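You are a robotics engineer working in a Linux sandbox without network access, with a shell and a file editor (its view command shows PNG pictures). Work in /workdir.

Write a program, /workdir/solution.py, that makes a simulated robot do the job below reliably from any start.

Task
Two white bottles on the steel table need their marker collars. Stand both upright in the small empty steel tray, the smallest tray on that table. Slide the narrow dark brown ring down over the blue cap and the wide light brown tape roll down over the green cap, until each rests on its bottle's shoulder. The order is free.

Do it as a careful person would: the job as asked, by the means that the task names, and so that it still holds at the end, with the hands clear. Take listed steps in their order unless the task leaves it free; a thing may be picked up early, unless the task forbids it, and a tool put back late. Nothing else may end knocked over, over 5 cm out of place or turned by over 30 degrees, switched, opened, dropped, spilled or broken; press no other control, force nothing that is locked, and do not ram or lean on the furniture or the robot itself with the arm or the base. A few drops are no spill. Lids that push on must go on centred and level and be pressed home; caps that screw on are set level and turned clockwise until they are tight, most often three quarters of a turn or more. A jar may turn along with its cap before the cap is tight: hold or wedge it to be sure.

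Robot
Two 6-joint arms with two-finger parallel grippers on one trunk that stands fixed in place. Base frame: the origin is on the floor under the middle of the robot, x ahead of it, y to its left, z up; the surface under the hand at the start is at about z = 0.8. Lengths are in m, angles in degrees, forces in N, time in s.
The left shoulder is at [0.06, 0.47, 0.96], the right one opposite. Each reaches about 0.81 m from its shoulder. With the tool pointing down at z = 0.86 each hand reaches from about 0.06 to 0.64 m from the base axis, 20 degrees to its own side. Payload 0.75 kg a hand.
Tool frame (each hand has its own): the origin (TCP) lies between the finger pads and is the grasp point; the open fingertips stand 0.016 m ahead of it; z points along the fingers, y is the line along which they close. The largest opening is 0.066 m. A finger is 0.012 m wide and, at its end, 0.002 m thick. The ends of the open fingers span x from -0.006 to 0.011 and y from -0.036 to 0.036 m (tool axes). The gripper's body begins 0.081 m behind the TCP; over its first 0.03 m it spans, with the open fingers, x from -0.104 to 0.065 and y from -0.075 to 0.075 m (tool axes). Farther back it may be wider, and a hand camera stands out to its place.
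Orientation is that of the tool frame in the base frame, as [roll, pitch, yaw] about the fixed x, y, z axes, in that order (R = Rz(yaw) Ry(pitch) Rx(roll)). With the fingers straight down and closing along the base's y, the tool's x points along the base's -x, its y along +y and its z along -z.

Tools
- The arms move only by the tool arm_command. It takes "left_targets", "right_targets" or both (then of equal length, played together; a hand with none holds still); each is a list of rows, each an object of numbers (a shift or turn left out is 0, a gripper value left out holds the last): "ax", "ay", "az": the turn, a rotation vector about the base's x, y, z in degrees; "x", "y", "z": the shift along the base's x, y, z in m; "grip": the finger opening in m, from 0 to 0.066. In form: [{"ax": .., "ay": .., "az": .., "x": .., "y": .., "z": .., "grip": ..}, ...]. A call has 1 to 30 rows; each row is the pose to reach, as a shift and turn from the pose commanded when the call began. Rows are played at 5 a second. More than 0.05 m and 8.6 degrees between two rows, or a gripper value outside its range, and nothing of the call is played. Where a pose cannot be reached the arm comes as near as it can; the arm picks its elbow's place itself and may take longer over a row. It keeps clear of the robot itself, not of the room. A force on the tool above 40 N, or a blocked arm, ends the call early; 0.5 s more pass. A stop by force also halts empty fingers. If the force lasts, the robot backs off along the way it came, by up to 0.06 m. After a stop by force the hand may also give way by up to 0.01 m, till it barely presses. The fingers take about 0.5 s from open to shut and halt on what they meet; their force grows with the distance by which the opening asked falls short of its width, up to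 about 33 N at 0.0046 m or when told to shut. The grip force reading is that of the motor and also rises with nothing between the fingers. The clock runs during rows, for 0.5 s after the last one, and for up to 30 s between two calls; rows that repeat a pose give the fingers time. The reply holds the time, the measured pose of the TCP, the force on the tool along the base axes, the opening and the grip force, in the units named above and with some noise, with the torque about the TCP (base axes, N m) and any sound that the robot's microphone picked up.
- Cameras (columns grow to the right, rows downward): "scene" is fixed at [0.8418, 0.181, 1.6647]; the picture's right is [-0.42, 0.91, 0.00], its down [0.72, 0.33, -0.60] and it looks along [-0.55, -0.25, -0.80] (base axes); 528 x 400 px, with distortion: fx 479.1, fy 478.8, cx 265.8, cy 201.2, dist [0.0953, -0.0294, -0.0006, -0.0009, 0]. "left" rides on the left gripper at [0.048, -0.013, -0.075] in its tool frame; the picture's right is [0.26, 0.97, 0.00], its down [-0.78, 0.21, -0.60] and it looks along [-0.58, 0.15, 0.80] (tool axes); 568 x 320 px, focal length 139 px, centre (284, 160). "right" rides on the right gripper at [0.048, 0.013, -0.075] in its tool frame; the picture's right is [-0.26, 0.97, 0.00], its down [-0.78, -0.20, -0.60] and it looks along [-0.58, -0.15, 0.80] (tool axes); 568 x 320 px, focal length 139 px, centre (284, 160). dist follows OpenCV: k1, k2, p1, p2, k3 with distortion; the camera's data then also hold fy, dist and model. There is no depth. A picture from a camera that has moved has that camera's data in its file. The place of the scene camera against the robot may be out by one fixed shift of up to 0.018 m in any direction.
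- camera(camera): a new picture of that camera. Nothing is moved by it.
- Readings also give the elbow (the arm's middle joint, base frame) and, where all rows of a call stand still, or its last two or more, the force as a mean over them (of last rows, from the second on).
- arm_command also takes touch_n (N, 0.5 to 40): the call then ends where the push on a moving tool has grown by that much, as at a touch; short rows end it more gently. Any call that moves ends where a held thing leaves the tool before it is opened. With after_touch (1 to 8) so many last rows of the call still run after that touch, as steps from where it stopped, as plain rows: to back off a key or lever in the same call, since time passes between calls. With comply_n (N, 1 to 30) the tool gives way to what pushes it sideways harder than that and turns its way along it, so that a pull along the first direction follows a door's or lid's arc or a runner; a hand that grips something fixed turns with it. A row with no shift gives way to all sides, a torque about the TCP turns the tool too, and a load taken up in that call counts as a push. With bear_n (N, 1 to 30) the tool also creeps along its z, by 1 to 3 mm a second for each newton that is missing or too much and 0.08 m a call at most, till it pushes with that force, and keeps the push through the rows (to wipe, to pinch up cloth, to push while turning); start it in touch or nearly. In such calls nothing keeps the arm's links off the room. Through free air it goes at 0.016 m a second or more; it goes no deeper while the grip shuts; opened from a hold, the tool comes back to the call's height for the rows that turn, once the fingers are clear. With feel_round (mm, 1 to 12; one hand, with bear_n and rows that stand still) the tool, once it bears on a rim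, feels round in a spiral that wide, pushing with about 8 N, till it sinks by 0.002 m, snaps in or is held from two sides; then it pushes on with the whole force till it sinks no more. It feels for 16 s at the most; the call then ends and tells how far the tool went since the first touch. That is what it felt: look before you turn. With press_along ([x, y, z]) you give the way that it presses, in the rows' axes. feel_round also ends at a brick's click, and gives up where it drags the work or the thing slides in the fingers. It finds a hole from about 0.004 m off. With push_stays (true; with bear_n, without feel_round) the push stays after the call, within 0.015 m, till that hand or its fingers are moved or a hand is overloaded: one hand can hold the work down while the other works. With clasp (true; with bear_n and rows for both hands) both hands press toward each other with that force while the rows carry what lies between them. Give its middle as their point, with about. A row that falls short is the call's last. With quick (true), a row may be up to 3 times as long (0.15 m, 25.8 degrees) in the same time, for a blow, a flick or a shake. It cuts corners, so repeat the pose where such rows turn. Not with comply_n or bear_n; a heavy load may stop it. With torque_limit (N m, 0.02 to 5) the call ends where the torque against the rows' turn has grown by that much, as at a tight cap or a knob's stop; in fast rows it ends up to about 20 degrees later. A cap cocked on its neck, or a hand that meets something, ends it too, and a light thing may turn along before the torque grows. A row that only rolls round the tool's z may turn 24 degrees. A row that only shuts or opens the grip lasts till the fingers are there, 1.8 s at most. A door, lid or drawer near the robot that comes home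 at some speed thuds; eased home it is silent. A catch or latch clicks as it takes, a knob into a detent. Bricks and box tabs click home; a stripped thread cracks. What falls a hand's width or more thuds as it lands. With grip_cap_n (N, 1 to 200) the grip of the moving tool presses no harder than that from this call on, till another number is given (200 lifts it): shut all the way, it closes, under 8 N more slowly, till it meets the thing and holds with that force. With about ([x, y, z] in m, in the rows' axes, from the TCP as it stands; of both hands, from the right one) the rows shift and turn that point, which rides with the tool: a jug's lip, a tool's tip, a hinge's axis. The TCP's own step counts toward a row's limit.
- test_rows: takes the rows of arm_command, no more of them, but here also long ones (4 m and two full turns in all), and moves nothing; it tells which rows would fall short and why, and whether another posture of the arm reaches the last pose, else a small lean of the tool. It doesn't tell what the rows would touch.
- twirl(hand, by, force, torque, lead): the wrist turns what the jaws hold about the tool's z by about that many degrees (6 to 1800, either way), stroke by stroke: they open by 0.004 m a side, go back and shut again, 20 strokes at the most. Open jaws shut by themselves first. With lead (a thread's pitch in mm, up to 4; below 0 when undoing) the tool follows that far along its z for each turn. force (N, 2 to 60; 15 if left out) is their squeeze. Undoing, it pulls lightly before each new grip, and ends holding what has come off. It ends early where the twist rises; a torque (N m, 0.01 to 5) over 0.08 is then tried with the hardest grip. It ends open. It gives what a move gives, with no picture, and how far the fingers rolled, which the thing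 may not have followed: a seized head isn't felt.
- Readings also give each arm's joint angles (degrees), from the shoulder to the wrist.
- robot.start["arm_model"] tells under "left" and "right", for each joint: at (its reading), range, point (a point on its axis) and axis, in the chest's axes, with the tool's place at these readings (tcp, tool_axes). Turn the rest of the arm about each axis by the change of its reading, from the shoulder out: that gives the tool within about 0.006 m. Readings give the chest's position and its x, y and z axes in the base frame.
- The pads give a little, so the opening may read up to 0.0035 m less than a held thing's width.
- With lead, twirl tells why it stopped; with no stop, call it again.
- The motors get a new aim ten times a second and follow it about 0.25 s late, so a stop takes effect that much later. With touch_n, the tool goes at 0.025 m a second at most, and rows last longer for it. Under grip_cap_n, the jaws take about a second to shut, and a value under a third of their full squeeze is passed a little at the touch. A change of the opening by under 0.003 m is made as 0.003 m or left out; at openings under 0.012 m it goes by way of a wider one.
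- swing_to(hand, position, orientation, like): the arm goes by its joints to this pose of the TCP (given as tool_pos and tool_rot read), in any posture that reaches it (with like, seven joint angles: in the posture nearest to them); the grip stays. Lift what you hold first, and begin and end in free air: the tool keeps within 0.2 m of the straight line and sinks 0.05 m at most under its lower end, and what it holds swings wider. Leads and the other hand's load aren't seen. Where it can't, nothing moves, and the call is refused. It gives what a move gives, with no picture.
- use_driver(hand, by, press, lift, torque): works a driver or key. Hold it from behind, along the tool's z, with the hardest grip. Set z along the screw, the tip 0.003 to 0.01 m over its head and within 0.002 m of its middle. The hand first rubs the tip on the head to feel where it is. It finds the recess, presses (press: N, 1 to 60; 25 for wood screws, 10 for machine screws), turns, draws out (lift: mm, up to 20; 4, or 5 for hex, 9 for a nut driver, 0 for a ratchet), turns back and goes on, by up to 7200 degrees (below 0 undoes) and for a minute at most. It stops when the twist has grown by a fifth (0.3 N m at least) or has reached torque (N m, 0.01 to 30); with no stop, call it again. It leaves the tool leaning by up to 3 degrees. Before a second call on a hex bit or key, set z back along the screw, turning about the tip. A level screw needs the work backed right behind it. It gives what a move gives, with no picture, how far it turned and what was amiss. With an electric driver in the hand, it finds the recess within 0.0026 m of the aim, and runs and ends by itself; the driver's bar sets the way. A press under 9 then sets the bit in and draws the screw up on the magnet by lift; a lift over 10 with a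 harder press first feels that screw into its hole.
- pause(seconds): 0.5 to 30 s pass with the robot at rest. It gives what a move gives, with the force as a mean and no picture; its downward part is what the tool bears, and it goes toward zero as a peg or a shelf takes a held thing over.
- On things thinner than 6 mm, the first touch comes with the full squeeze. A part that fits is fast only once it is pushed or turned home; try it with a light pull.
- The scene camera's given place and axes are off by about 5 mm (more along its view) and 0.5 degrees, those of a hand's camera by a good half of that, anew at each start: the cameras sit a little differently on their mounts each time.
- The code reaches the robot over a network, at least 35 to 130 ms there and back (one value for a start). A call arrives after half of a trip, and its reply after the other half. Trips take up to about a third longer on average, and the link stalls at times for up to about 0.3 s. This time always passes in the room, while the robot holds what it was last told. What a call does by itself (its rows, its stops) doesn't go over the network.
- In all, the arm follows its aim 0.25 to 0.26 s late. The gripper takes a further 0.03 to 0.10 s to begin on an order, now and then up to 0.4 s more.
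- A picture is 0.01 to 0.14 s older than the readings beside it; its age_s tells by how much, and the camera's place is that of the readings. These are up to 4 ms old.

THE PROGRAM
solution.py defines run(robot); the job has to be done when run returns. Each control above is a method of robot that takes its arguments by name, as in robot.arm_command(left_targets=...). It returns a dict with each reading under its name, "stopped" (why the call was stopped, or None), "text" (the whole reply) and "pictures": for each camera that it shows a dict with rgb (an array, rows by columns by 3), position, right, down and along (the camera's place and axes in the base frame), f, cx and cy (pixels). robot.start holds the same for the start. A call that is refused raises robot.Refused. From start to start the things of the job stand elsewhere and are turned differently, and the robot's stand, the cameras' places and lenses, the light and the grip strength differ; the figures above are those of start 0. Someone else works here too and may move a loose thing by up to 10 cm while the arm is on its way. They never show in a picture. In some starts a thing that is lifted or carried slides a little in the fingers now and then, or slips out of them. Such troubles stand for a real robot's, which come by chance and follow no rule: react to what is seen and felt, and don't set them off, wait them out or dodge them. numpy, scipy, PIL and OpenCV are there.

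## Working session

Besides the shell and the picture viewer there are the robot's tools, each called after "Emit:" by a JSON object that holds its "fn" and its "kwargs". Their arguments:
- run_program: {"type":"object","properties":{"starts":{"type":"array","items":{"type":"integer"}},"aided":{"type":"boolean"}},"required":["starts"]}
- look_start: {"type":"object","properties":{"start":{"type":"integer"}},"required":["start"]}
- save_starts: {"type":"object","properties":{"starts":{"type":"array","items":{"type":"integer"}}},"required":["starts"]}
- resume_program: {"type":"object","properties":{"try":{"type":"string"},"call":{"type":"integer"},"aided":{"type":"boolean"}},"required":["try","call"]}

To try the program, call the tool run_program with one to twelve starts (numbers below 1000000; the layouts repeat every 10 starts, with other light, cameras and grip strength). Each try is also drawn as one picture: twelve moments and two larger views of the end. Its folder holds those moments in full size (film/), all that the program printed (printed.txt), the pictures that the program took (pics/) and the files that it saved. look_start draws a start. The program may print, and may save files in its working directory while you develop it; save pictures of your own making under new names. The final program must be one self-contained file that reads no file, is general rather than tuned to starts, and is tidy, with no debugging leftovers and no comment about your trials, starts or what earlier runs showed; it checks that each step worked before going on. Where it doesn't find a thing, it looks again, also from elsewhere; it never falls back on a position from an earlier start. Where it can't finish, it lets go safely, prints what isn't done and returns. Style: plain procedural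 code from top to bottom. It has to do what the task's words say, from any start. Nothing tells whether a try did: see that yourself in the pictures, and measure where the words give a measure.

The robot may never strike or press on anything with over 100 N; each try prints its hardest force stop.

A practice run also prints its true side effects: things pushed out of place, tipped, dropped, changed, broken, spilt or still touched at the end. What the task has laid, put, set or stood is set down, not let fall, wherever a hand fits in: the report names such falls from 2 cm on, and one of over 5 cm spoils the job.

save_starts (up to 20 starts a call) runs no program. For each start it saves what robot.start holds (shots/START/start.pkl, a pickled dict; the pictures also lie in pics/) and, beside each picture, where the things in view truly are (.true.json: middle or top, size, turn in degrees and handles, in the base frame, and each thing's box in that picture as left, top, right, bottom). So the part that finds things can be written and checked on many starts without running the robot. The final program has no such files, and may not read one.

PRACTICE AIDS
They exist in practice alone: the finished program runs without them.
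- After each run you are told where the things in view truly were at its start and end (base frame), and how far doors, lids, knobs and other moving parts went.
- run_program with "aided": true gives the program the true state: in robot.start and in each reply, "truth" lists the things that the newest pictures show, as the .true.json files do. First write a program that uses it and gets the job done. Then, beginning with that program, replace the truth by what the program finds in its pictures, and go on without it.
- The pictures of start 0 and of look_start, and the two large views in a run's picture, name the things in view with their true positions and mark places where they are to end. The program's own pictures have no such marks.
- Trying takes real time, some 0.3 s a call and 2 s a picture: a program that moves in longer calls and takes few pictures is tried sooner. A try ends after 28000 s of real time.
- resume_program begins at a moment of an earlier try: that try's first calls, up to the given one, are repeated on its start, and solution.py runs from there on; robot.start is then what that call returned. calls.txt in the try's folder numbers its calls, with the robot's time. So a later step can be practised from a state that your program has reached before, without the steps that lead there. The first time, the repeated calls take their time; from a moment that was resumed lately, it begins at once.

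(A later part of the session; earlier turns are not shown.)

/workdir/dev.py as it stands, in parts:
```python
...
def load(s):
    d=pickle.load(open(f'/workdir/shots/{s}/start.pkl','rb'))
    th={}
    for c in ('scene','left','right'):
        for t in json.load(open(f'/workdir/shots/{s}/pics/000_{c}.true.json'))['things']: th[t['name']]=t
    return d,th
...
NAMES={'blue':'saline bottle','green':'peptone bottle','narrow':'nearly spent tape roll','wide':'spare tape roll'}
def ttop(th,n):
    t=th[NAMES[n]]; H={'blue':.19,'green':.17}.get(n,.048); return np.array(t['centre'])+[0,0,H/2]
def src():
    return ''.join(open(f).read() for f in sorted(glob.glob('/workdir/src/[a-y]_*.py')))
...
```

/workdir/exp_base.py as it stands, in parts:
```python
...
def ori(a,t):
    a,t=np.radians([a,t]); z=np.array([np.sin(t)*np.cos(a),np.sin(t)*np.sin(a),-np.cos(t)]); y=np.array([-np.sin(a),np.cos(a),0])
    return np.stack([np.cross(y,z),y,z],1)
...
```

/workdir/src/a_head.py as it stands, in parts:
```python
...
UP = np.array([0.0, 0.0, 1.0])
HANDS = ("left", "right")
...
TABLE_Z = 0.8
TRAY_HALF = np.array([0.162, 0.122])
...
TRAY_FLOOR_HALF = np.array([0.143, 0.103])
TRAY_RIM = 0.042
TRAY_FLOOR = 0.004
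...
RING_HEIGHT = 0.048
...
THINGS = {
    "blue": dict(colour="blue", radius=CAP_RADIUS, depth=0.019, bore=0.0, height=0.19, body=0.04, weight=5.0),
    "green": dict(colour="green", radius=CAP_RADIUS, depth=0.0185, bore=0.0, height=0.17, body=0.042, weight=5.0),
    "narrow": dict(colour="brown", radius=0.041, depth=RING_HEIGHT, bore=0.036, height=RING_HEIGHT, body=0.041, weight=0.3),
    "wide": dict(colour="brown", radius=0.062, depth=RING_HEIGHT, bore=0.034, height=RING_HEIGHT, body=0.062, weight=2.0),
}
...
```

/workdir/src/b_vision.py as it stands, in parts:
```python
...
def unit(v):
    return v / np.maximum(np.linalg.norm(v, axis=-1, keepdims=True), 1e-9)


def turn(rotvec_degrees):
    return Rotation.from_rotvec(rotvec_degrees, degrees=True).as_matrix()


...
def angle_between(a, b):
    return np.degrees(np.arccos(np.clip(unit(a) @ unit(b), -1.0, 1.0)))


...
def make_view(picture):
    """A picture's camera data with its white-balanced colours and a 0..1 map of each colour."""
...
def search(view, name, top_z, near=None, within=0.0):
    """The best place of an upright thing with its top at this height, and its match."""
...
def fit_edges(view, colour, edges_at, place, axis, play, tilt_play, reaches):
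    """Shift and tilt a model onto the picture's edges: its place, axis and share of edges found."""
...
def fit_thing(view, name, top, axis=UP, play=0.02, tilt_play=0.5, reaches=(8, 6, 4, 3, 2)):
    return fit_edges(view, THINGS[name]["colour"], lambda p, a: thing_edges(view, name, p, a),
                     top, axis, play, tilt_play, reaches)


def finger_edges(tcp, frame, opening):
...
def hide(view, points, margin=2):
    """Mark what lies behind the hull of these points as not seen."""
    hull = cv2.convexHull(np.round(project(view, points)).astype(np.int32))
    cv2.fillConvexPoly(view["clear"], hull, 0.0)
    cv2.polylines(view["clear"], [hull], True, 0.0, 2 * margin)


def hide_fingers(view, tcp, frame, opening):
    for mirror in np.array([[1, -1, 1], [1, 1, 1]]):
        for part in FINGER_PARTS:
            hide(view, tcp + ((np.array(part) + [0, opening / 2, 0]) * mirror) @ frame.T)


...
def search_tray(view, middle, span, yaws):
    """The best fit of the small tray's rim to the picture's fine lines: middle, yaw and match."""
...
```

View /workdir/v/z.png

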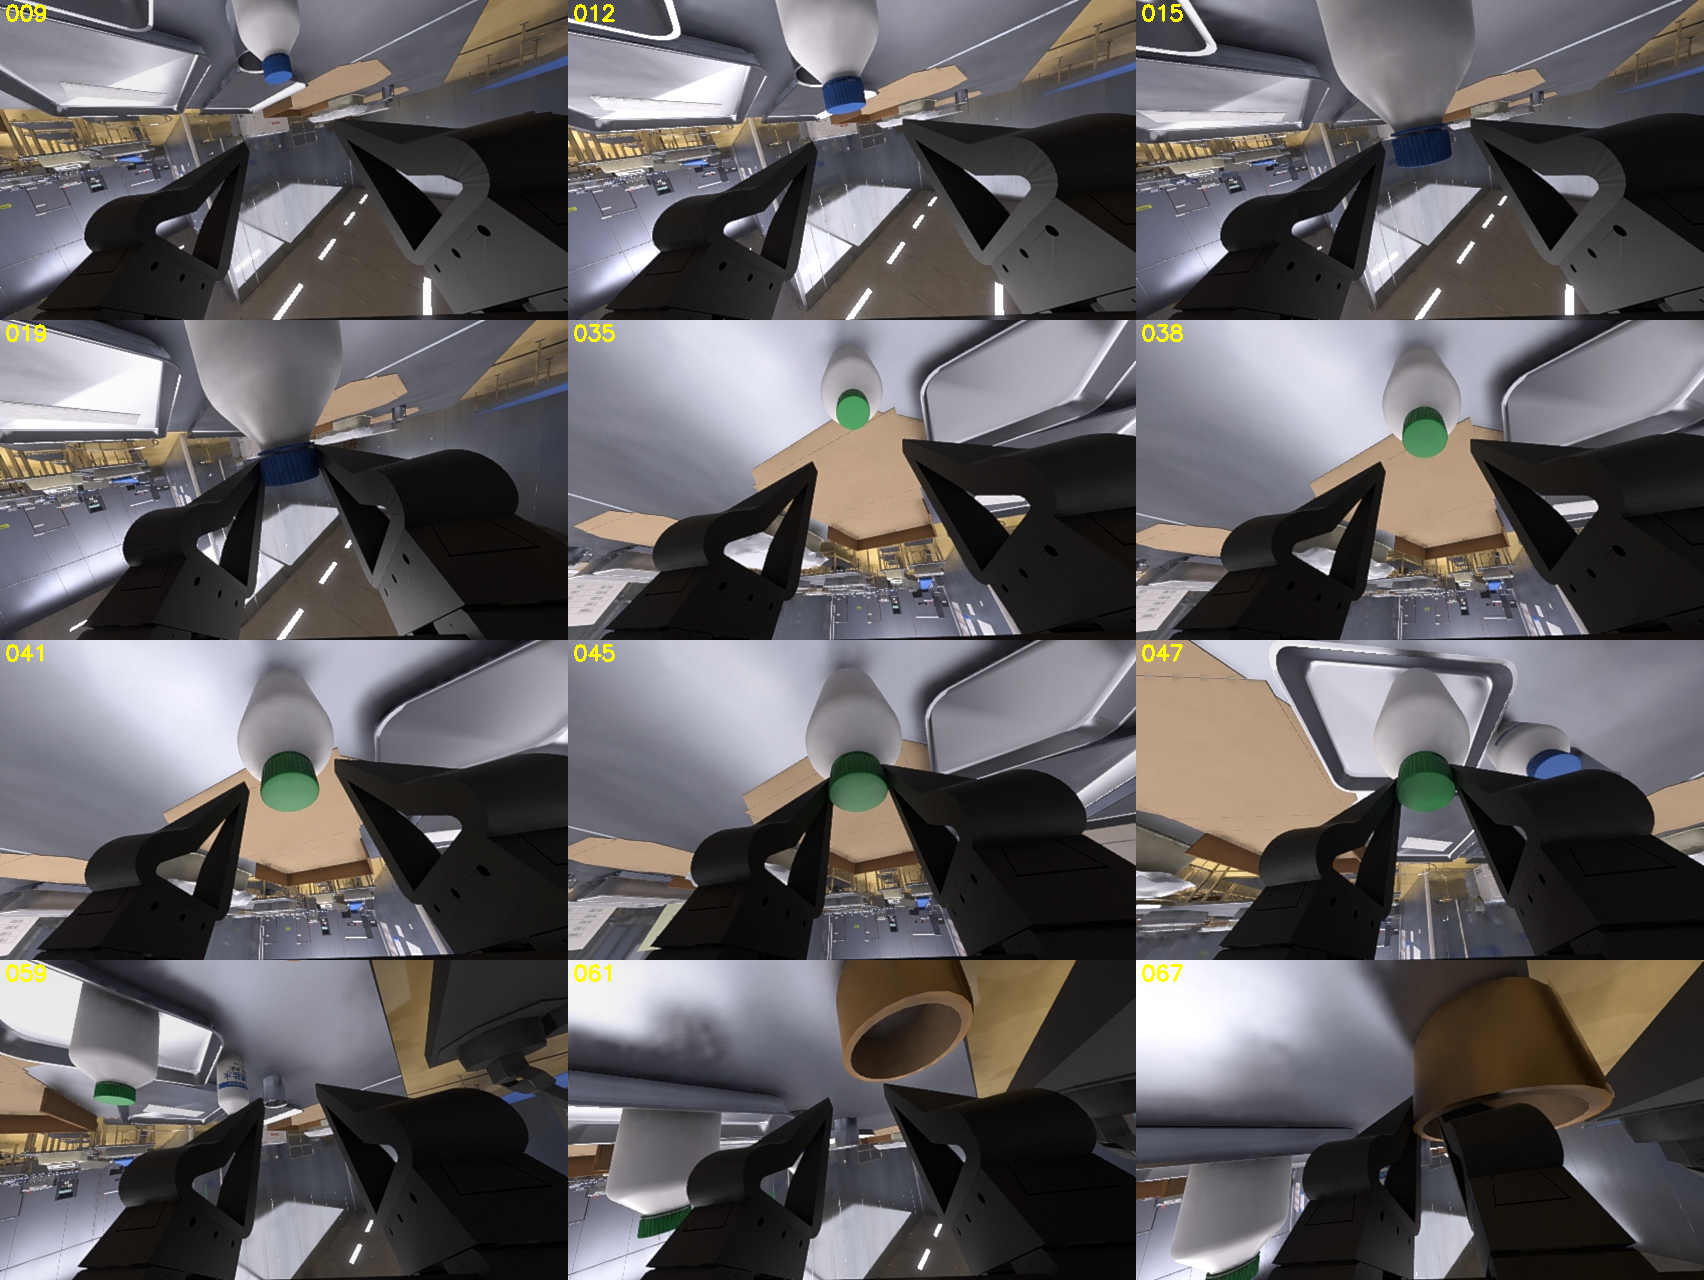

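```bash
cd /workdir && cat >> src/a_head.py <<'E'

# The arms.
SHOULDERS = dict(left=np.array([0.06, 0.47, 0.96]), right=np.array([0.06, -0.47, 0.96]))
UPPER_ARM, FOREARM, HAND_LENGTH = 0.306, 0.3, 0.2
OPEN = 0.066
PARKED = np.array([0.19, 0.0, 0.17])
TRAVEL_Z = 1.075
BASE_FRONT, BASE_TOP = 0.19, 0.85
# Points on the gripper's rail, camera and wrist, in tool axes.
GRIPPER_BODY = np.array(
    [(x, y, z) for x in (-0.035, 0.015, 0.065) for y in np.linspace(-0.085, 0.085, 5) for z in (-0.081, -0.125)]
    + [(x, y, z) for x in (-0.12, -0.075) for y in (-0.03, 0.03) for z in (-0.081, -0.14)]
    + [(x, y, z) for x in (-0.04, 0.04) for y in (-0.04, 0.04) for z in (-0.17, -0.22)]
    + [(0.02, y, -0.045) for y in (-0.07, 0.07)])

# Where each camera's six errors and each thing's place lie in the estimate that is kept of them all.
SLOTS = dict(left=slice(0, 6), right=slice(6, 12), scene=slice(12, 18), blue=slice(18, 21),
             green=slice(21, 24), narrow=slice(24, 27), wide=slice(27, 30), tray=slice(30, 33))
JOINT_ERRORS = np.radians([1.2, 0.7, 0.9, 2.7, 1.6, 2.2])
SCENE_ERRORS = np.array([0.008, 0.008, 0.008, 0.012, 0.012, 0.012])

COLLARS = dict(narrow="blue", wide="green")
# How far a seated ring's top lies above its cap's top.
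SEATS = dict(narrow=-0.003, wide=0.004)
E
cat > src/c_arm.py <<'E'


# ---------------------------------------------------------------- arms

def tool_frame(heading, lean):
    """Tool axes with level jaws and the fingers leaning from straight down toward a heading."""
    return Rotation.from_euler("ZY", [heading, 180 - lean], degrees=True).as_matrix()


def posture(hand, tcp, frame):
    """Angles of waist, shoulder, elbow and wrist, and the twist (axis, shift) of each of the six joints."""
    shoulder, wrist = SHOULDERS[hand], tcp - HAND_LENGTH * frame[:, 2]
    reach = wrist - shoulder
    out = unit(reach * [1, 1, 0])
    bend = np.arccos(np.clip((reach @ reach - UPPER_ARM ** 2 - FOREARM ** 2) / (2 * UPPER_ARM * FOREARM), -1, 1))
    rise = np.arctan2(reach[2], reach @ out) + np.arctan2(FOREARM * np.sin(bend), UPPER_ARM + FOREARM * np.cos(bend))
    elbow = shoulder + UPPER_ARM * (np.cos(rise) * out + np.sin(rise) * UP)
    forearm, across = unit(wrist - elbow), np.array([-out[1], out[0], 0.0])
    axes = np.array([UP, across, across, unit(np.cross(forearm, frame[:, 2])), forearm, frame[:, 2]])
    pivots = np.array([shoulder, shoulder, elbow, wrist, wrist, wrist])
    angles = np.r_[np.degrees([np.arctan2(out[1], out[0]), -rise, bend]), angle_between(forearm, frame[:, 2])]
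    return angles, np.hstack([axes, np.cross(pivots, axes)])


def shift_at(twist, point):
    return np.cross(twist[..., :3], point) + twist[..., 3:]


def twisted(twist, point, frame):
    return point + shift_at(twist, point), Rotation.from_rotvec(twist[:3]).as_matrix() @ frame


def read_pose(state, hand):
    reading = state["reading"]
    return (np.array(reading[hand + "_tool_pos"]),
            Rotation.from_euler("xyz", reading[hand + "_tool_rot"], degrees=True).as_matrix())


def true_pose(state, hand):
    """The tool's pose, corrected for what has been learnt of the joints' errors."""
    pose = read_pose(state, hand)
    return twisted(state["mean"][SLOTS[hand]] @ posture(hand, *pose)[1], *pose)


def opening(state, hand):
    return state["reading"][hand + "_grip_width"]


def lead(twists, tcp, play, load):
    """Shift and turn by which a command has to lead the tool, against joint friction and a load."""
    shifts = shift_at(twists[:4], tcp)
    levers = -shifts[:, 2]
    sag = np.array([0.0, 0.39, 0.27, 0.8]) * load * levers
    friction = np.array([0.15, 0.3 + 1.45 * levers[1], 0.47, 0.22]) + 0.3 * np.abs(sag)
    angles = play * friction - sag - np.array([0.0, 2.1 * levers[1], 0.0, 0.0])
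    return np.r_[np.radians(angles) @ shifts, angles @ twists[:4, :3]]


def path_rows(state, hand, goal, step):
    """Rows along the straight way to a true pose, each with the side of its play that each joint is on."""
    arm = state[hand]
    tcp, frame = read_pose(state, hand)
    aim = goal
    for _ in range(2):
        aim = twisted(-state["mean"][SLOTS[hand]] @ posture(hand, *aim)[1], *goal)
    way = np.r_[aim[0] - tcp, Rotation.from_matrix(aim[1] @ frame.T).as_rotvec(degrees=True)]
    count = int(max(1, np.linalg.norm(way[:3]) / step, np.linalg.norm(way[3:]) / 6)) + 1
    passed, twists = posture(hand, tcp, frame)
    play, first_lead = arm["play"], lead(twists, tcp, arm["play"], arm["load"])
    arm["load"] = THINGS[arm["holds"]]["weight"] if arm["holds"] else 0.0
    rows, last = [], np.zeros(6)
    for part in np.linspace(0, 1, count + 1)[1:, None] * way:
        angles, twists = posture(hand, tcp + part[:3], turn(part[3:]) @ frame)
        play = np.where(np.abs(angles - passed) > 0.1, np.sign(angles - passed), play)
        passed = np.where(np.sign(angles - passed) == play, angles, passed)
        row = part + lead(twists, tcp + part[:3], play, arm["load"]) - first_lead
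        pieces = int(max(np.linalg.norm((row - last)[:3]) / 0.045, np.linalg.norm((row - last)[3:]) / 8)) + 1
        rows += [(piece, play) for piece in np.linspace(last, row, pieces + 1)[1:]]
        last = row
    return rows


def wall(name):
    """The width that the fingers take hold of: a ring's wall or a whole cap."""
    thing = THINGS[name]
    return thing["radius"] - thing["bore"] if thing["bore"] else 2 * thing["radius"]


def grips(state, hand, name):
    return max(wall(name) - 0.008, 0.0015) < opening(state, hand) < wall(name) + 0.008


def move(state, hand, tcp, frame, step=0.03, grip=None):
    """Move the tool straight to a true pose; after a stop, go on more slowly."""
    arm, stops = state[hand], 0
    for _ in range(10):
        rows = path_rows(state, hand, (tcp, frame), step)
        targets = [dict(zip(("x", "y", "z", "ax", "ay", "az"), row.tolist())) for row, _ in rows[:30]]
        if grip is not None:
            targets[0]["grip"] = grip
        state["reading"] = state["robot"].arm_command(**{hand + "_targets": targets})
        stopped = state["reading"]["stopped"]
        arm["play"] = np.array([0.0, 1.0, 1.0, 1.0]) if stopped else rows[len(targets) - 1][1]
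        if arm["holds"] and not grips(state, hand, arm["holds"]):
            arm["holds"] = None
            raise RuntimeError("it slipped out of the fingers")
        if not stopped and len(rows) <= 30:
            return
        if stopped:
            stops, step = stops + 1, min(step, 0.016) / 2
            if stops == 3:
                break
    raise RuntimeError("the arm was stopped")


def set_grip(state, hand, width):
    state["reading"] = state["robot"].arm_command(**{hand + "_targets": [{"grip": width}]})


def park(state, hand):
    """Rise above the bottles and draw the hand back to its own side."""
    tcp, frame = true_pose(state, hand)
    if tcp[2] < TRAVEL_Z - 0.01:
        move(state, hand, tcp + (TRAVEL_Z - tcp[2]) * way_out(frame), frame, 0.02)
    move(state, hand, SHOULDERS[hand] + PARKED, tool_frame(0, 0), 0.04, OPEN)


def way_out(frame):
    """The way from a grasp, for each metre of height, along which the hand's camera keeps it in view."""
    lean = np.clip(angle_between(frame[:, 2], -UP) - 8, 0, 52)
    return UP - np.tan(np.radians(lean)) * unit(frame[:, 2] * [1, 1, 0])
E
sed -i 's/JOINT_ERRORS = np.radians(\[1.2, 0.7, 0.9, 2.7, 1.6, 2.2\])/JOINT_ERRORS = np.radians([1.2, 0.7, 0.9, 1.6, 2.7, 2.2])/' src/a_head.py
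cat > src/d_look.py <<'E'


# ---------------------------------------------------------------- keeping track of things

def place_of(state, name):
    return state["mean"][SLOTS[name]].copy()


def set_place(state, name, top, doubt):
    slot = SLOTS[name]
    state["mean"][slot] = top
    state["cov"][slot, :] = state["cov"][:, slot] = 0.0
    state["cov"][slot, slot] = np.diag(np.square([doubt, doubt, 0.0015]))
    state["known"].add(name)


def learn(state, view, name, top, height):
    """Kalman update of a thing's place and of the camera's errors; a thing far off its place has been moved."""
    camera, mean, cov = SLOTS[view["camera"]], state["mean"], state["cov"]
    slopes = np.zeros((3, len(mean)))
    slopes[:, camera], slopes[:, SLOTS[name]] = -shift_at(view["twists"], top).T, np.eye(3)
    top = top - slopes[:, camera] @ (mean[camera] - view["errors"])
    sight = top - view["position"]
    distance = np.linalg.norm(sight)
    across = 0.004 if name == "tray" else 0.002 if view["camera"] == "scene" else 0.0005 + 0.008 * distance
    along = 0.3 if view["camera"] == "scene" or name == "tray" else 0.01 + 0.1 * distance
    noise = across ** 2 * np.eye(3) + along ** 2 * np.outer(sight, sight)
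    cov[SLOTS[name], SLOTS[name]] += np.diag(np.square([0.001, 0.001, 0.0]))
    miss = top - place_of(state, name)
    if name not in state["known"] or miss @ np.linalg.solve(slopes @ cov @ slopes.T + noise, miss) > 20:
        set_place(state, name, np.r_[top[:2], height], 0.1)
    gain = cov @ slopes.T @ np.linalg.inv(slopes @ cov @ slopes.T + noise)
    mean += gain @ (top - place_of(state, name))
    cov -= gain @ slopes @ cov


def look(state, camera):
    """A new picture, with the camera's place corrected and the robot's own parts marked as hiding."""
    view = make_view(state["robot"].camera(camera=camera)["pictures"][camera])
    slot = SLOTS[camera]
    if camera == "scene":
        twists = np.block([[np.eye(3), np.cross(view["position"], np.eye(3))], [np.zeros((3, 3)), np.eye(3)]])
    else:
        tcp, frame = read_pose(state, camera)
        width = opening(state, camera)
        if state[camera]["mount"] is None:
            seen = fit_edges(view, "black", lambda place, _: finger_edges(place, frame, width),
                             tcp, UP, 0.005, 0.001, (14, 10, 7, 5, 3, 2))[0]
            state[camera]["mount"] = frame.T @ (tcp - seen)
        view["position"] += frame @ state[camera]["mount"]
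        hide_fingers(view, tcp, frame, width)
        twists = posture(camera, tcp, frame)[1]
        state["cov"][slot, slot] += np.diag((0.08 * JOINT_ERRORS) ** 2)
    view.update(camera=camera, twists=twists, errors=state["mean"][slot].copy())
    view["position"], axes = twisted(view["errors"] @ twists, view["position"], view["axes"].T)
    view["axes"] = axes.T
    return view


def tray_coordinates(state, points):
    return (points - place_of(state, "tray")) @ turn([0, 0, state["tray_yaw"]])


def in_tray(state, point, margin=0.0):
    return "tray" in state["known"] and np.all(np.abs(tray_coordinates(state, point)[:2]) < TRAY_FLOOR_HALF - margin)


def standing_height(state, name, point):
    return TABLE_Z + THINGS[name]["height"] + TRAY_FLOOR * in_tray(state, point)


def cylinder(top, axis, radius, height):
    """Points round both ends of a cylinder."""
    side = unit(np.cross(axis, [0.6, 0.7, 0.1]))
    rim = top + radius * turn(np.arange(0, 360, 15)[:, None] * axis) @ side
    return np.vstack([rim, rim - height * axis])


def spot(state, view, name, within=None):
    """Look for an upright thing in a view, near its known place or anywhere, and take in its place."""
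    near = place_of(state, name) if within else None
    height = near[2] if within else TABLE_Z + THINGS[name]["height"]
    top, score = search(view, name, height, near, within)
    if score < 0.3:
        return False
    if view["camera"] == "scene":
        top, axis, share = fit_thing(view, name, top, play=[0.02, 0.02, 1e-4], reaches=(3, 2, 2))
    else:
        top, axis, share = fit_thing(view, name, top, play=0.03, tilt_play=3)
    print("  spot", view["camera"], name, top, "%.2f %.2f %.1f" % (score, share, angle_between(axis, UP)))  # DEV
    if share < 0.4 or score + share < 1.0 or abs(top[2] - height) > 0.015 + 0.05 * np.linalg.norm(top - view["position"]):
        return False
    learn(state, view, name, top, standing_height(state, name, top))
    hide(view, cylinder(top, axis, THINGS[name]["radius"], THINGS[name]["depth"]), 1)
    return True


def spot_tray(state, view):
    if "tray" in state["known"]:
        middle, span, yaws, least = place_of(state, "tray")[:2], (0.13, 0.13), state["tray_yaw"] + np.arange(-30, 31, 2), 0.4
    else:
        middle, span, yaws, least = np.array([0.55, 0.0]), (0.27, 0.45), range(0, 180, 3), 0.5
    middle, yaw, score = search_tray(view, middle, span, yaws)
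    print("  tray", view["camera"], middle, yaw, "%.2f" % score)  # DEV
    if score < least:
        return False
    learn(state, view, "tray", np.r_[middle, TABLE_Z + TRAY_RIM], TABLE_Z + TRAY_RIM)
    state["tray_yaw"] = yaw
    return True


def survey(state):
    """Find the tray and the loose things, from more places if need be; the names of those found."""
    wanted = [name for name in ("blue", "green", "wide", "narrow") if name not in state["done"]]
    found = set()
    for camera in ("scene",) + HANDS:
        view = look(state, camera)
        for name in wanted:
            if spot(state, view, name, 0.06 if name in found else None):
                found.add(name)
        if "tray" not in found and spot_tray(state, view):
            found.add("tray")
    return found
E
cat > src/e_plan.py <<'E'


# ---------------------------------------------------------------- planning

def grasp_offset(name, side, frame):
    """From the TCP to the top of a thing held by its cap or, on one side, by its wall."""
    thing = THINGS[name]
    sideways = side * (thing["radius"] + thing["bore"]) / 2 if thing["bore"] else 0.0
    return 0.005 * frame[:, 2] + sideways * frame[:, 1] + 0.01 * UP


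def clearance(state, points, apart_from=()):
    """The least distance of these points from the tray's rim, the robot's base and the known things."""
    corner = np.abs(tray_coordinates(state, points)[:, :2]) - TRAY_HALF + 0.01
    gaps = [np.maximum(np.abs(corner.max(axis=1)) - 0.01, points[:, 2] - TABLE_Z - TRAY_RIM),
            np.maximum(points[:, 0] - BASE_FRONT, points[:, 2] - BASE_TOP)]
    for name in state["known"] - {"tray", *apart_from}:
        thing, offsets = THINGS[name], points - place_of(state, name)
        radial = np.hypot(offsets[:, 0], offsets[:, 1])
        gaps += [np.maximum(radial - thing["radius"], offsets[:, 2]),
                 np.maximum(radial - thing["body"], offsets[:, 2] + 0.035)]
    return np.min(gaps)


def strain(state, hand, tcp, frame, apart_from=()):
    """How awkward a pose is: stretched, cramped, with a straight or rolled wrist, or close to things."""
    angles, twists = posture(hand, tcp, frame)
    reach = tcp - HAND_LENGTH * frame[:, 2] - SHOULDERS[hand]
    excess = [(np.linalg.norm(reach) - 0.53) / 0.014,
              (0.19 - np.hypot(reach[0], reach[1])) / 0.02,
              (28 - angles[3]) / 5,
              (angles[3] - 112) / 3,
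              (angle_between(twists[2, :3], twists[3, :3]) - 50) / 25,
              (angle_between(twists[3, :3], frame[:, 1]) - 100) / 15,
              (0.03 - clearance(state, tcp + GRIPPER_BODY @ frame.T, apart_from)) / 0.007]
    return np.sum(np.maximum(excess, 0) ** 2)


def carry_height(name, onto_bottle):
    """The height of a thing's top while it is carried."""
    below = TRAY_FLOOR + THINGS["blue"]["height"] if onto_bottle else TRAY_RIM
    return TABLE_Z + below + 0.02 + THINGS[name]["height"]


def beside_cap(name, side, frame):
    """From above a cap to where a held ring leaves it in plain view."""
    return side * (THINGS[name]["radius"] + 0.036) * unit(frame[:, 1] * [1, 1, 0])


def best_heading(state, hand, name, side, lean, top, high):
    """The cost and the heading with which a hand best takes or leaves a thing at this place."""
    reach = top - SHOULDERS[hand]
    bearing = np.degrees(np.arctan2(reach[1], reach[0]))
    best = (np.inf, bearing)
    for swing in sorted(range(-90, 91, 15), key=abs):
        frame = tool_frame(bearing + swing, lean)
        tcp = top - grasp_offset(name, side, frame)
        above = tcp + (high - top[2]) * UP
        stations = [above, tcp, tcp + 0.08 * way_out(frame)]
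        if name in COLLARS and top[2] > TABLE_Z + 2 * RING_HEIGHT:
            stations.append(above + beside_cap(name, side, frame))
        cost = (swing / 50) ** 2
        for station in stations:
            if cost < min(best[0], 30):
                cost = max(cost, (swing / 50) ** 2 + strain(state, hand, station, frame, [name]))
        best = min(best, (cost, bearing + swing))
    return best


def plan_transfer(state, name, source, goal):
    """The hand, lean, headings and side of a ring with which a thing is best brought to a goal."""
    high = carry_height(name, name in COLLARS and goal[2] > TABLE_Z + 2 * RING_HEIGHT)
    best = dict(cost=np.inf)
    for hand, camera_side in zip(HANDS, (-1, 1)):
        for side in (camera_side, -camera_side) if name in COLLARS else (0,):
            for lean in range(10, 46 if name in COLLARS else 66, 5):
                cost = ((lean - 15) / (15 if name in COLLARS else 30)) ** 2 + (side == -camera_side)
                headings = []
                for top in (goal, source):
                    if cost < min(best["cost"], 30):
                        extra, heading = best_heading(state, hand, name, side, lean, top, high)
                        cost, headings = cost + extra, headings + [heading]
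                if cost < min(best["cost"], 30) and abs(headings[0] - headings[1]) < 170:
                    best = dict(cost=cost, hand=hand, side=side, goal=goal, high=high,
                                leave=tool_frame(headings[0], lean), take=tool_frame(headings[1], lean))
                    best["dev"] = (lean, np.round(headings))  # DEV
    return best


def tray_places(state):
    """Two places in the tray, on its side toward the robot: the right one and the left one."""
    along, across = turn([0, 0, state["tray_yaw"]]).T[:2]
    middle = place_of(state, "tray") - 0.036 * np.sign(across[0]) * across
    return sorted((middle + shift * along for shift in (-0.07, 0.07)), key=lambda place: place[1])


def goal_of(state, name):
    """Where a thing's top is to end: a ring's on its bottle, a bottle's at a free place in the tray."""
    if name in COLLARS:
        return place_of(state, COLLARS[name]) + SEATS[name] * UP
    other = place_of(state, "green" if name == "blue" else "blue")
    places = tray_places(state)
    if in_tray(state, other):
        place = max(places, key=lambda place: np.linalg.norm((place - other)[:2]))
    else:
        place = places[int(place_of(state, name)[1] > other[1])]
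    return np.r_[place[:2], standing_height(state, name, place)]


def free_places(state, name):
    """Places on the table between both arms where a thing can stand well clear of all else."""
    nearest = min(place_of(state, other)[0] for other in state["known"]) + 0.03
    places = [np.array([x, y, TABLE_Z]) for x in nearest + np.arange(0, 0.2, 0.03) for y in np.arange(-0.21, 0.22, 0.03)]
    places = [place + THINGS[name]["height"] * UP for place in places if not in_tray(state, place)
              and clearance(state, place[None], [name]) > THINGS[name]["body"] + 0.035]
    return sorted(places, key=lambda place: np.hypot(0.5 * (place[0] - nearest), place[1]))


def choose_plan(state, name):
    """Plan to bring a thing to its goal or, where no hand reaches both, to where the other hand takes over."""
    source, goal = place_of(state, name), goal_of(state, name)
    plan = plan_transfer(state, name, source, goal)
    plan["final"] = True
    for place in free_places(state, name)[:4]:
        if plan["cost"] > 10:
            first = plan_transfer(state, name, source, place)
            first.update(final=False, cost=first["cost"] + 7 + plan_transfer(state, name, place, goal)["cost"])
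            plan = min(plan, first, key=lambda option: option["cost"])
    if not np.isfinite(plan["cost"]):
        raise RuntimeError("no hand can reach")
    return plan
E
cat > t_plan.py <<'E'
from dev import *
exec(src())
import time
np.set_printoptions(precision=3)
def mk(th):
    st=dict(mean=np.zeros(33),cov=np.eye(33),known=set(),tray_yaw=th['steel tray']['yaw'])
    for n in NAMES: set_place(st,n,ttop(th,n),0.01)
    set_place(st,'tray',np.array(th['steel tray']['top']),0.01); return st
if __name__=='__main__':
  for s in range(10):
    d,th=load(s); st=mk(th)
    for n in ('green','blue','wide','narrow'):
        while True:
            t0=time.time(); p=choose_plan(st,n); g=p['goal']; F=p['leave']; h=p['hand']
            D=np.linalg.norm(np.r_[g[:2],p['high']]-grasp_offset(n,p['side'],F)-0.2*F[:,2]-SHOULDERS[h])
            q=place_of(st,n); F=p['take']; a,tw=posture(h,q-grasp_offset(n,p['side'],F),F)
            D0=np.linalg.norm(np.r_[q[:2],p['high']]-grasp_offset(n,p['side'],F)-0.2*F[:,2]-SHOULDERS[h])
            print(s,n,h,p['side'],p['dev'],'cost %.1f D %.3f %.3f bend %.0f roll %.0f'%(p['cost'],D0,D,a[3],angle_between(tw[2,:3],tw[3,:3])),'' if p['final'] else g,'%.1fs'%(time.time()-t0))
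            set_place(st,n,g,0.01)
            if p['final']: break
E
python3 -c "
from dev import *
exec(src()); print(tool_frame(30,20).round(2))
exec(open('exp_base.py').read()); print(ori(30,20).round(2))"; python3 t_plan.py
```

```text
[[-0.8 -0.5  0.3]
 [-0.5  0.9  0.2]
 [-0.3  0.  -0.9]]
[[-0.81 -0.5   0.3 ]
 [-0.47  0.87  0.17]
 [-0.34  0.   -0.94]]
0 green right 0 (30, array([44., 26.])) cost 0.2 D 0.516 0.522 bend 45 roll 0  0.2s
0 blue left 0 (30, array([-45., -34.])) cost 0.4 D 0.439 0.535 bend 41 roll 0  0.1s
0 wide right 1 (30, array([44., 79.])) cost 1.8 D 0.392 0.539 bend 28 roll 53  0.2s
0 narrow left -1 (30, array([-45., -77.])) cost 2.0 D 0.410 0.542 bend 28 roll 50  0.2s
1 green right 0 (55, array([50., -3.])) cost 8.0 D 0.390 0.559 bend 52 roll 70  0.2s
1 blue left 0 (20, array([-32., -14.])) cost 0.0 D 0.403 0.516 bend 52 roll 0  0.0s
1 wide left 1 (40, array([ -42., -137.])) cost 9.7 D 0.452 0.542 bend 58 roll 50  0.3s
1 narrow left -1 (15, array([-32., -53.])) cost 0.9 D 0.348 0.540 bend 32 roll 22  0.1s
2 green right 0 (30, array([24., -9.])) cost 0.2 D 0.411 0.519 bend 36 roll 0  0.1s
2 blue left 0 (40, array([-60., -40.])) cost 9.3 D 0.530 0.476 bend 37 roll 0 [0.332 0.    0.99 ] 0.4s
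2 blue right 0 (45, array([36., 45.])) cost 1.7 D 0.464 0.540 bend 28 roll 31  0.1s
2 wide right 1 (30, array([24., 35.])) cost 1.8 D 0.344 0.536 bend 29 roll 58  0.2s
2 narrow right 1 (40, array([36., 85.])) cost 9.9 D 0.426 0.563 bend 29 roll 72  0.2s
3 green right 0 (40, array([48., 12.])) cost 1.0 D 0.394 0.536 bend 27 roll 31  0.2s
3 blue left 0 (30, array([-38., -67.])) cost 1.1 D 0.337 0.529 bend 61 roll 31  0.1s
3 wide right 1 (40, array([48., 94.])) cost 7.3 D 0.457 0.551 bend 31 roll 65  0.3s
3 narrow left -1 (30, array([-38., -85.])) cost 1.5 D 0.415 0.535 bend 28 roll 50  0.2s
4 green right 0 (45, array([47., 57.])) cost 1.8 D 0.406 0.539 bend 36 roll 53  0.2s
4 blue left 0 (25, array([-38., -16.])) cost 0.1 D 0.357 0.525 bend 46 roll 0  0.1s
4 wide right 1 (45, array([47., 93.])) cost 9.4 D 0.443 0.553 bend 32 roll 79  0.3s
4 narrow left -1 (25, array([-38., -87.])) cost 0.8 D 0.421 0.531 bend 29 roll 37  0.1s
5 green right 0 (20, array([39., 24.])) cost 0.0 D 0.408 0.518 bend 48 roll 0  0.1s
5 blue left 0 (45, array([-49., -77.])) cost 1.4 D 0.322 0.527 bend 42 roll 52  0.1s
5 wide right 1 (20, array([39., 66.])) cost 0.6 D 0.402 0.535 bend 26 roll 22  0.1s
5 narrow left -1 (40, array([-49., -92.])) cost 6.9 D 0.471 0.550 bend 30 roll 63  0.3s
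6 green right 0 (25, array([39., 19.])) cost 0.1 D 0.430 0.521 bend 43 roll 0  0.1s
6 blue left 0 (50, array([-61., -77.])) cost 2.3 D 0.321 0.537 bend 41 roll 63  0.2s
6 wide right 1 (25, array([39., 70.])) cost 1.2 D 0.370 0.538 bend 28 roll 43  0.2s
6 narrow left -1 (45, array([-46., -95.])) cost 8.8 D 0.450 0.552 bend 31 roll 78  0.3s
7 green right 0 (15, array([34., -2.])) cost 0.0 D 0.432 0.507 bend 55 roll 0  0.1s
7 blue left 0 (55, array([-67.,  -7.])) cost 3.5 D 0.415 0.541 bend 37 roll 71  0.2s
7 wide right 1 (15, array([34., 50.])) cost 0.0 D 0.398 0.525 bend 28 roll 6  0.1s
7 narrow right 1 (30, array([46., 18.])) cost 3.5 D 0.455 0.548 bend 34 roll 44  0.3s
8 green right 0 (15, array([29., -1.])) cost 0.0 D 0.368 0.488 bend 54 roll 0  0.1s
8 blue right 0 (40, array([42., 58.])) cost 1.0 D 0.537 0.484 bend 38 roll 0  0.2s
8 wide right 1 (15, array([29., 25.])) cost 0.2 D 0.383 0.506 bend 26 roll 4  0.1s
8 narrow right 1 (25, array([42., 78.])) cost 1.7 D 0.464 0.544 bend 26 roll 23  0.2s
9 green right 0 (40, array([49., 11.])) cost 0.8 D 0.458 0.530 bend 30 roll 26  0.2s
9 blue left 0 (25, array([-39., -12.])) cost 0.1 D 0.345 0.522 bend 47 roll 0  0.1s
9 wide right 1 (40, array([49., 94.])) cost 6.0 D 0.486 0.545 bend 32 roll 60  0.4s
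9 narrow left -1 (25, array([-39., -96.])) cost 1.3 D 0.396 0.529 bend 35 roll 41  0.1s
```

```bash
cd /workdir && cat > src/f_job.py <<'E'


# ---------------------------------------------------------------- the job

def pick_up(state, name, plan):
    """Close in on a thing by the hand's camera, grip it and lift it."""
    hand, frame = plan["hand"], plan["take"]
    offset, out = grasp_offset(name, plan["side"], frame), way_out(frame)
    hover = place_of(state, name) - offset + 0.08 * out
    if hover[2] < TRAVEL_Z - 0.015:
        move(state, hand, np.r_[hover[:2], TRAVEL_Z], frame, 0.04)
    for height, step, within in ((0.08, 0.03, 0.05), (0.035, 0.015, 0.025)) + 3 * ((0.0, 0.012, 0.015),):
        move(state, hand, place_of(state, name) - offset + height * out, frame, step, min(wall(name) + 0.034, OPEN))
        if not spot(state, look(state, hand), name, within):
            raise RuntimeError("it is no longer where it was")
        miss = place_of(state, name) - offset - true_pose(state, hand)[0]
        if np.linalg.norm(miss) < 0.004:
            break
    set_grip(state, hand, 0.0)
    if not grips(state, hand, name):
        set_grip(state, hand, min(wall(name) + 0.034, OPEN))
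        raise RuntimeError("the fingers missed it")
    state[hand].update(holds=name, offset=frame.T @ offset, axis=frame.T @ UP)
    move(state, hand, np.r_[place_of(state, name)[:2], plan["high"]] - offset, frame, 0.018)
    look_at_held(state, hand)


def look_at_held(state, hand):
    """Measure how the held thing lies in the fingers; the view, with that thing marked as hiding."""
    arm, view = state[hand], look(state, hand)
    name = arm["holds"]
    tcp, frame = true_pose(state, hand)
    top, axis, share = fit_thing(view, name, tcp + frame @ arm["offset"], frame @ arm["axis"],
                                 0.008, 8, (14, 12, 10, 8, 6, 4, 3, 2))
    print("  held", name, frame.T @ (top - tcp) * 1000, "was", arm["offset"] * 1000, top, axis, "%.2f" % share)  # DEV
    if share > 0.4:
        arm.update(offset=frame.T @ (top - tcp), axis=frame.T @ axis)
    hide(view, cylinder(tcp + frame @ arm["offset"], frame @ arm["axis"], THINGS[name]["body"], THINGS[name]["height"]))
    return view


def bring(state, hand, top, frame, step):
    """Move the top of the held thing to a place."""
    move(state, hand, top - frame @ state[hand]["offset"], frame, step)


def let_go(state, hand):
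    """Open the fingers just clear of the thing and draw them out."""
    name, state[hand]["holds"] = state[hand]["holds"], None
    tcp, frame = true_pose(state, hand)
    set_grip(state, hand, wall(name) + 0.009 if name in COLLARS else OPEN)
    move(state, hand, tcp + 0.06 * way_out(frame), frame, 0.012)


def way_round(state, name, source, goal):
    """Places to pass so that a carried thing keeps clear of the other bottles."""
    places = []
    for other in {"blue", "green"} - {name}:
        way, bottle = (goal - source)[:2], place_of(state, other)[:2]
        part = (bottle - source[:2]) @ way / max(way @ way, 1e-9)
        aside = source[:2] + part * way - bottle
        room = THINGS[name]["body"] + THINGS[other]["body"] + 0.04
        if 0 < part < 1 and np.linalg.norm(aside) < room:
            places += [bottle + room * (unit(aside) + shift * unit(way)) for shift in (-0.4, 0.4)]
    return sorted(places, key=lambda place: np.linalg.norm(place - source[:2]))


def stand_down(state, name, plan):
    """Carry the held thing to its place in the tray or on the table and stand it there."""
    hand, frame, goal = plan["hand"], plan["leave"], plan["goal"]
    for place in way_round(state, name, place_of(state, name), goal) + [goal[:2]]:
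        bring(state, hand, np.r_[place, plan["high"]], frame, 0.02)
    view = look_at_held(state, hand)
    if plan["final"]:
        spot_tray(state, look(state, "scene"))
        print("  tray hand", search_tray(view, place_of(state, "tray")[:2], (0.13, 0.13), state["tray_yaw"] + np.arange(-30, 31, 3)))  # DEV
        goal = goal_of(state, name)
    bring(state, hand, goal + 0.012 * UP, frame, 0.012)
    bring(state, hand, goal - 0.005 * UP, frame, 0.006)
    look_at_held(state, hand)  # DEV
    tcp, frame = true_pose(state, hand)
    set_place(state, name, np.r_[(tcp + frame @ state[hand]["offset"])[:2], goal[2]], 0.01)
    let_go(state, hand)
    if not spot(state, look(state, hand), name, 0.03):
        raise RuntimeError("it does not stand where it was put")


def slide_on(state, name, plan):
    """Carry the held ring beside its cap, measure both, and lower it level onto the shoulder."""
    hand, frame, bottle = plan["hand"], plan["leave"], COLLARS[name]
    bring(state, hand, np.r_[plan["goal"][:2], plan["high"]] + beside_cap(name, plan["side"], frame), frame, 0.025)
    if not spot(state, look_at_held(state, hand), bottle, 0.05):
        raise RuntimeError("the bottle is no longer where it was")
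    goal = goal_of(state, name)
    bring(state, hand, np.r_[goal[:2], plan["high"]], frame, 0.015)
    for height in (RING_HEIGHT + 0.01, 0.02, -0.005):
        bring(state, hand, goal + height * UP, frame, 0.008)
        look_at_held(state, hand)  # DEV
    set_place(state, name, goal, 0.01)
    let_go(state, hand)
    spot(state, look(state, hand), name, 0.03)
    state["done"] |= {name, bottle}


def run(robot):
    state = dict(robot=robot, reading=robot.start, known=set(), done=set(), tray_yaw=0.0, mean=np.zeros(33),
                 cov=np.diag(np.r_[JOINT_ERRORS, JOINT_ERRORS, SCENE_ERRORS, np.ones(15)] ** 2))
    for hand in HANDS:
        state[hand] = dict(play=np.zeros(4), load=0.0, holds=None, mount=None)
        park(state, hand)
    for _ in range(9):
        found = survey(state)
        todo = [name for name in ("green", "blue") if not in_tray(state, place_of(state, name), 0.035)]
        todo += [name for name in ("wide", "narrow") if name not in state["done"]]
        print("ROUND", found, todo)  # DEV
        if not todo or todo[0] not in found:
            break
        name = todo[0]
        plan = choose_plan(state, name)
        print("PLAN", name, plan["hand"], plan["side"], plan["dev"], "%.1f" % plan["cost"], plan["final"], plan["goal"])  # DEV
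        try:
            pick_up(state, name, plan)
            (slide_on if plan["final"] and name in COLLARS else stand_down)(state, name, plan)
        except RuntimeError as trouble:
            print("TROUBLE", name, trouble)
            look(state, plan["hand"]), look(state, "scene")  # DEV
            if state[plan["hand"]]["holds"]:
                return
        park(state, plan["hand"])
E
cat > wrap.py <<'E'


import pickle as _pk, sys as _sys, traceback as _tb
_NAMES={'saline bottle':'blue','peptone bottle':'green','nearly spent tape roll':'narrow','spare tape roll':'wide','steel freezing tray':'tray'}
np.set_printoptions(precision=3, suppress=True, linewidth=200)
_run=run
class _Proxy:
    def __init__(s,r): s.r=r; s.log=[('start',{},r.start)]; s.start=r.start; s.Refused=r.Refused; s.last={}; s.tr(r.start)
    def tr(s,r):
        for t in r.get('truth') or []:
            n=_NAMES.get(t['name'])
            if n:
                v=np.r_[t['centre'],t.get('tilt',0)/1000]
                if n not in s.last or np.abs(v-s.last[n]).max()>0.0015: print('      TRUE',n,t['centre'],'tilt',t.get('tilt'),'yaw',t['yaw']); s.last[n]=v
    def __getattr__(s,k):
        def f(**kw):
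            r=getattr(s.r,k)(**kw); s.log.append((k,kw,r))
            if k=='arm_command':
                h='left' if 'left_targets' in kw else 'right'
                print('#%d %s t=%.0f n=%d'%(len(s.log)-1,h[0],r['time'],len(kw[h+'_targets'])),r[h+'_tool_pos'],'F%.0f'%np.linalg.norm(r[h+'_wrist_force']),'w',r[h+'_grip_width'],(r['stopped'] or '')[:150],*[l for l in r['text'].split('\n') if 'sound' in l or 'heard' in l])
            elif k=='camera': print('#%d cam %s'%(len(s.log)-1,kw['camera']))
            else: print('#%d %s'%(len(s.log)-1,k))
            s.tr(r); return r
        return f
def run(robot):
    o=_sys.stdout; _sys.stdout=open('out.txt','w'); p=_Proxy(robot)
    try: _run(p)
    except Exception: print('CRASH',_tb.format_exc())
    finally:
        _sys.stdout.close(); _sys.stdout=o; _pk.dump(p.log,open('log.pkl','wb'))
    print(''.join(l[:110].rstrip()+'\n' for l in open('out.txt') if 'TROUBLE' in l or 'CRASH' in l or 'stopped' in l or 'Not done' in l)[:600])
E
cat > mk.sh <<'E'
#!/bin/bash
cd /workdir
if [ "$1" = final ]; then cat src/[a-y]_*.py | grep -v '# DEV' > solution.py; else cat src/[a-y]_*.py wrap.py > solution.py; fi
python3 -m py_compile solution.py && wc -l solution.py
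E
chmod +x mk.sh; ./mk.sh; df -h /workdir | tail -1
```

```text
850 solution.py
/dev/vda        252G  1.8G   80G   3% /
```

Emit:
{"fn": "run_program", "kwargs": {"starts": [4], "aided": true}}

```text
start 4: the program ran to its end; ended at 132 s after 118 calls; force stops 0; side effects: none; picture: runs/009_start4/film.png
truly, at the start (base frame, m): saline bottle middle [0.371, 0.382, 0.895], turned -111.0 degrees; steel tray top [0.527, 0.072, 0.804], turned 97.0 degrees; nearly spent tape roll middle [0.255, 0.164, 0.824], turned -10.0 degrees; peptone bottle middle [0.476, -0.256, 0.885], turned -148.0 degrees; spare tape roll middle [0.271, -0.064, 0.824], turned -80.0 degrees; steel freezing tray middle [0.527, 0.072, 0.821], turned 97.0 degrees
truly, at the end (base frame, m): saline bottle middle [0.482, 0.136, 0.899], turned -133.0 degrees; steel tray top [0.527, 0.072, 0.804], turned 97.0 degrees; nearly spent tape roll middle [0.481, 0.137, 0.967], turned 36.0 degrees; peptone bottle middle [0.512, 0.005, 0.889], turned -99.0 degrees; spare tape roll middle [0.508, 0.002, 0.954], turned -130.0 degrees
truly, parts that move: third carton left flap turns from 90 (shut) to 0 (open) degrees: -0 at the start, -0 to -0 on the way, -0 at the end
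TROUBLE wide it is no longer where it was
```

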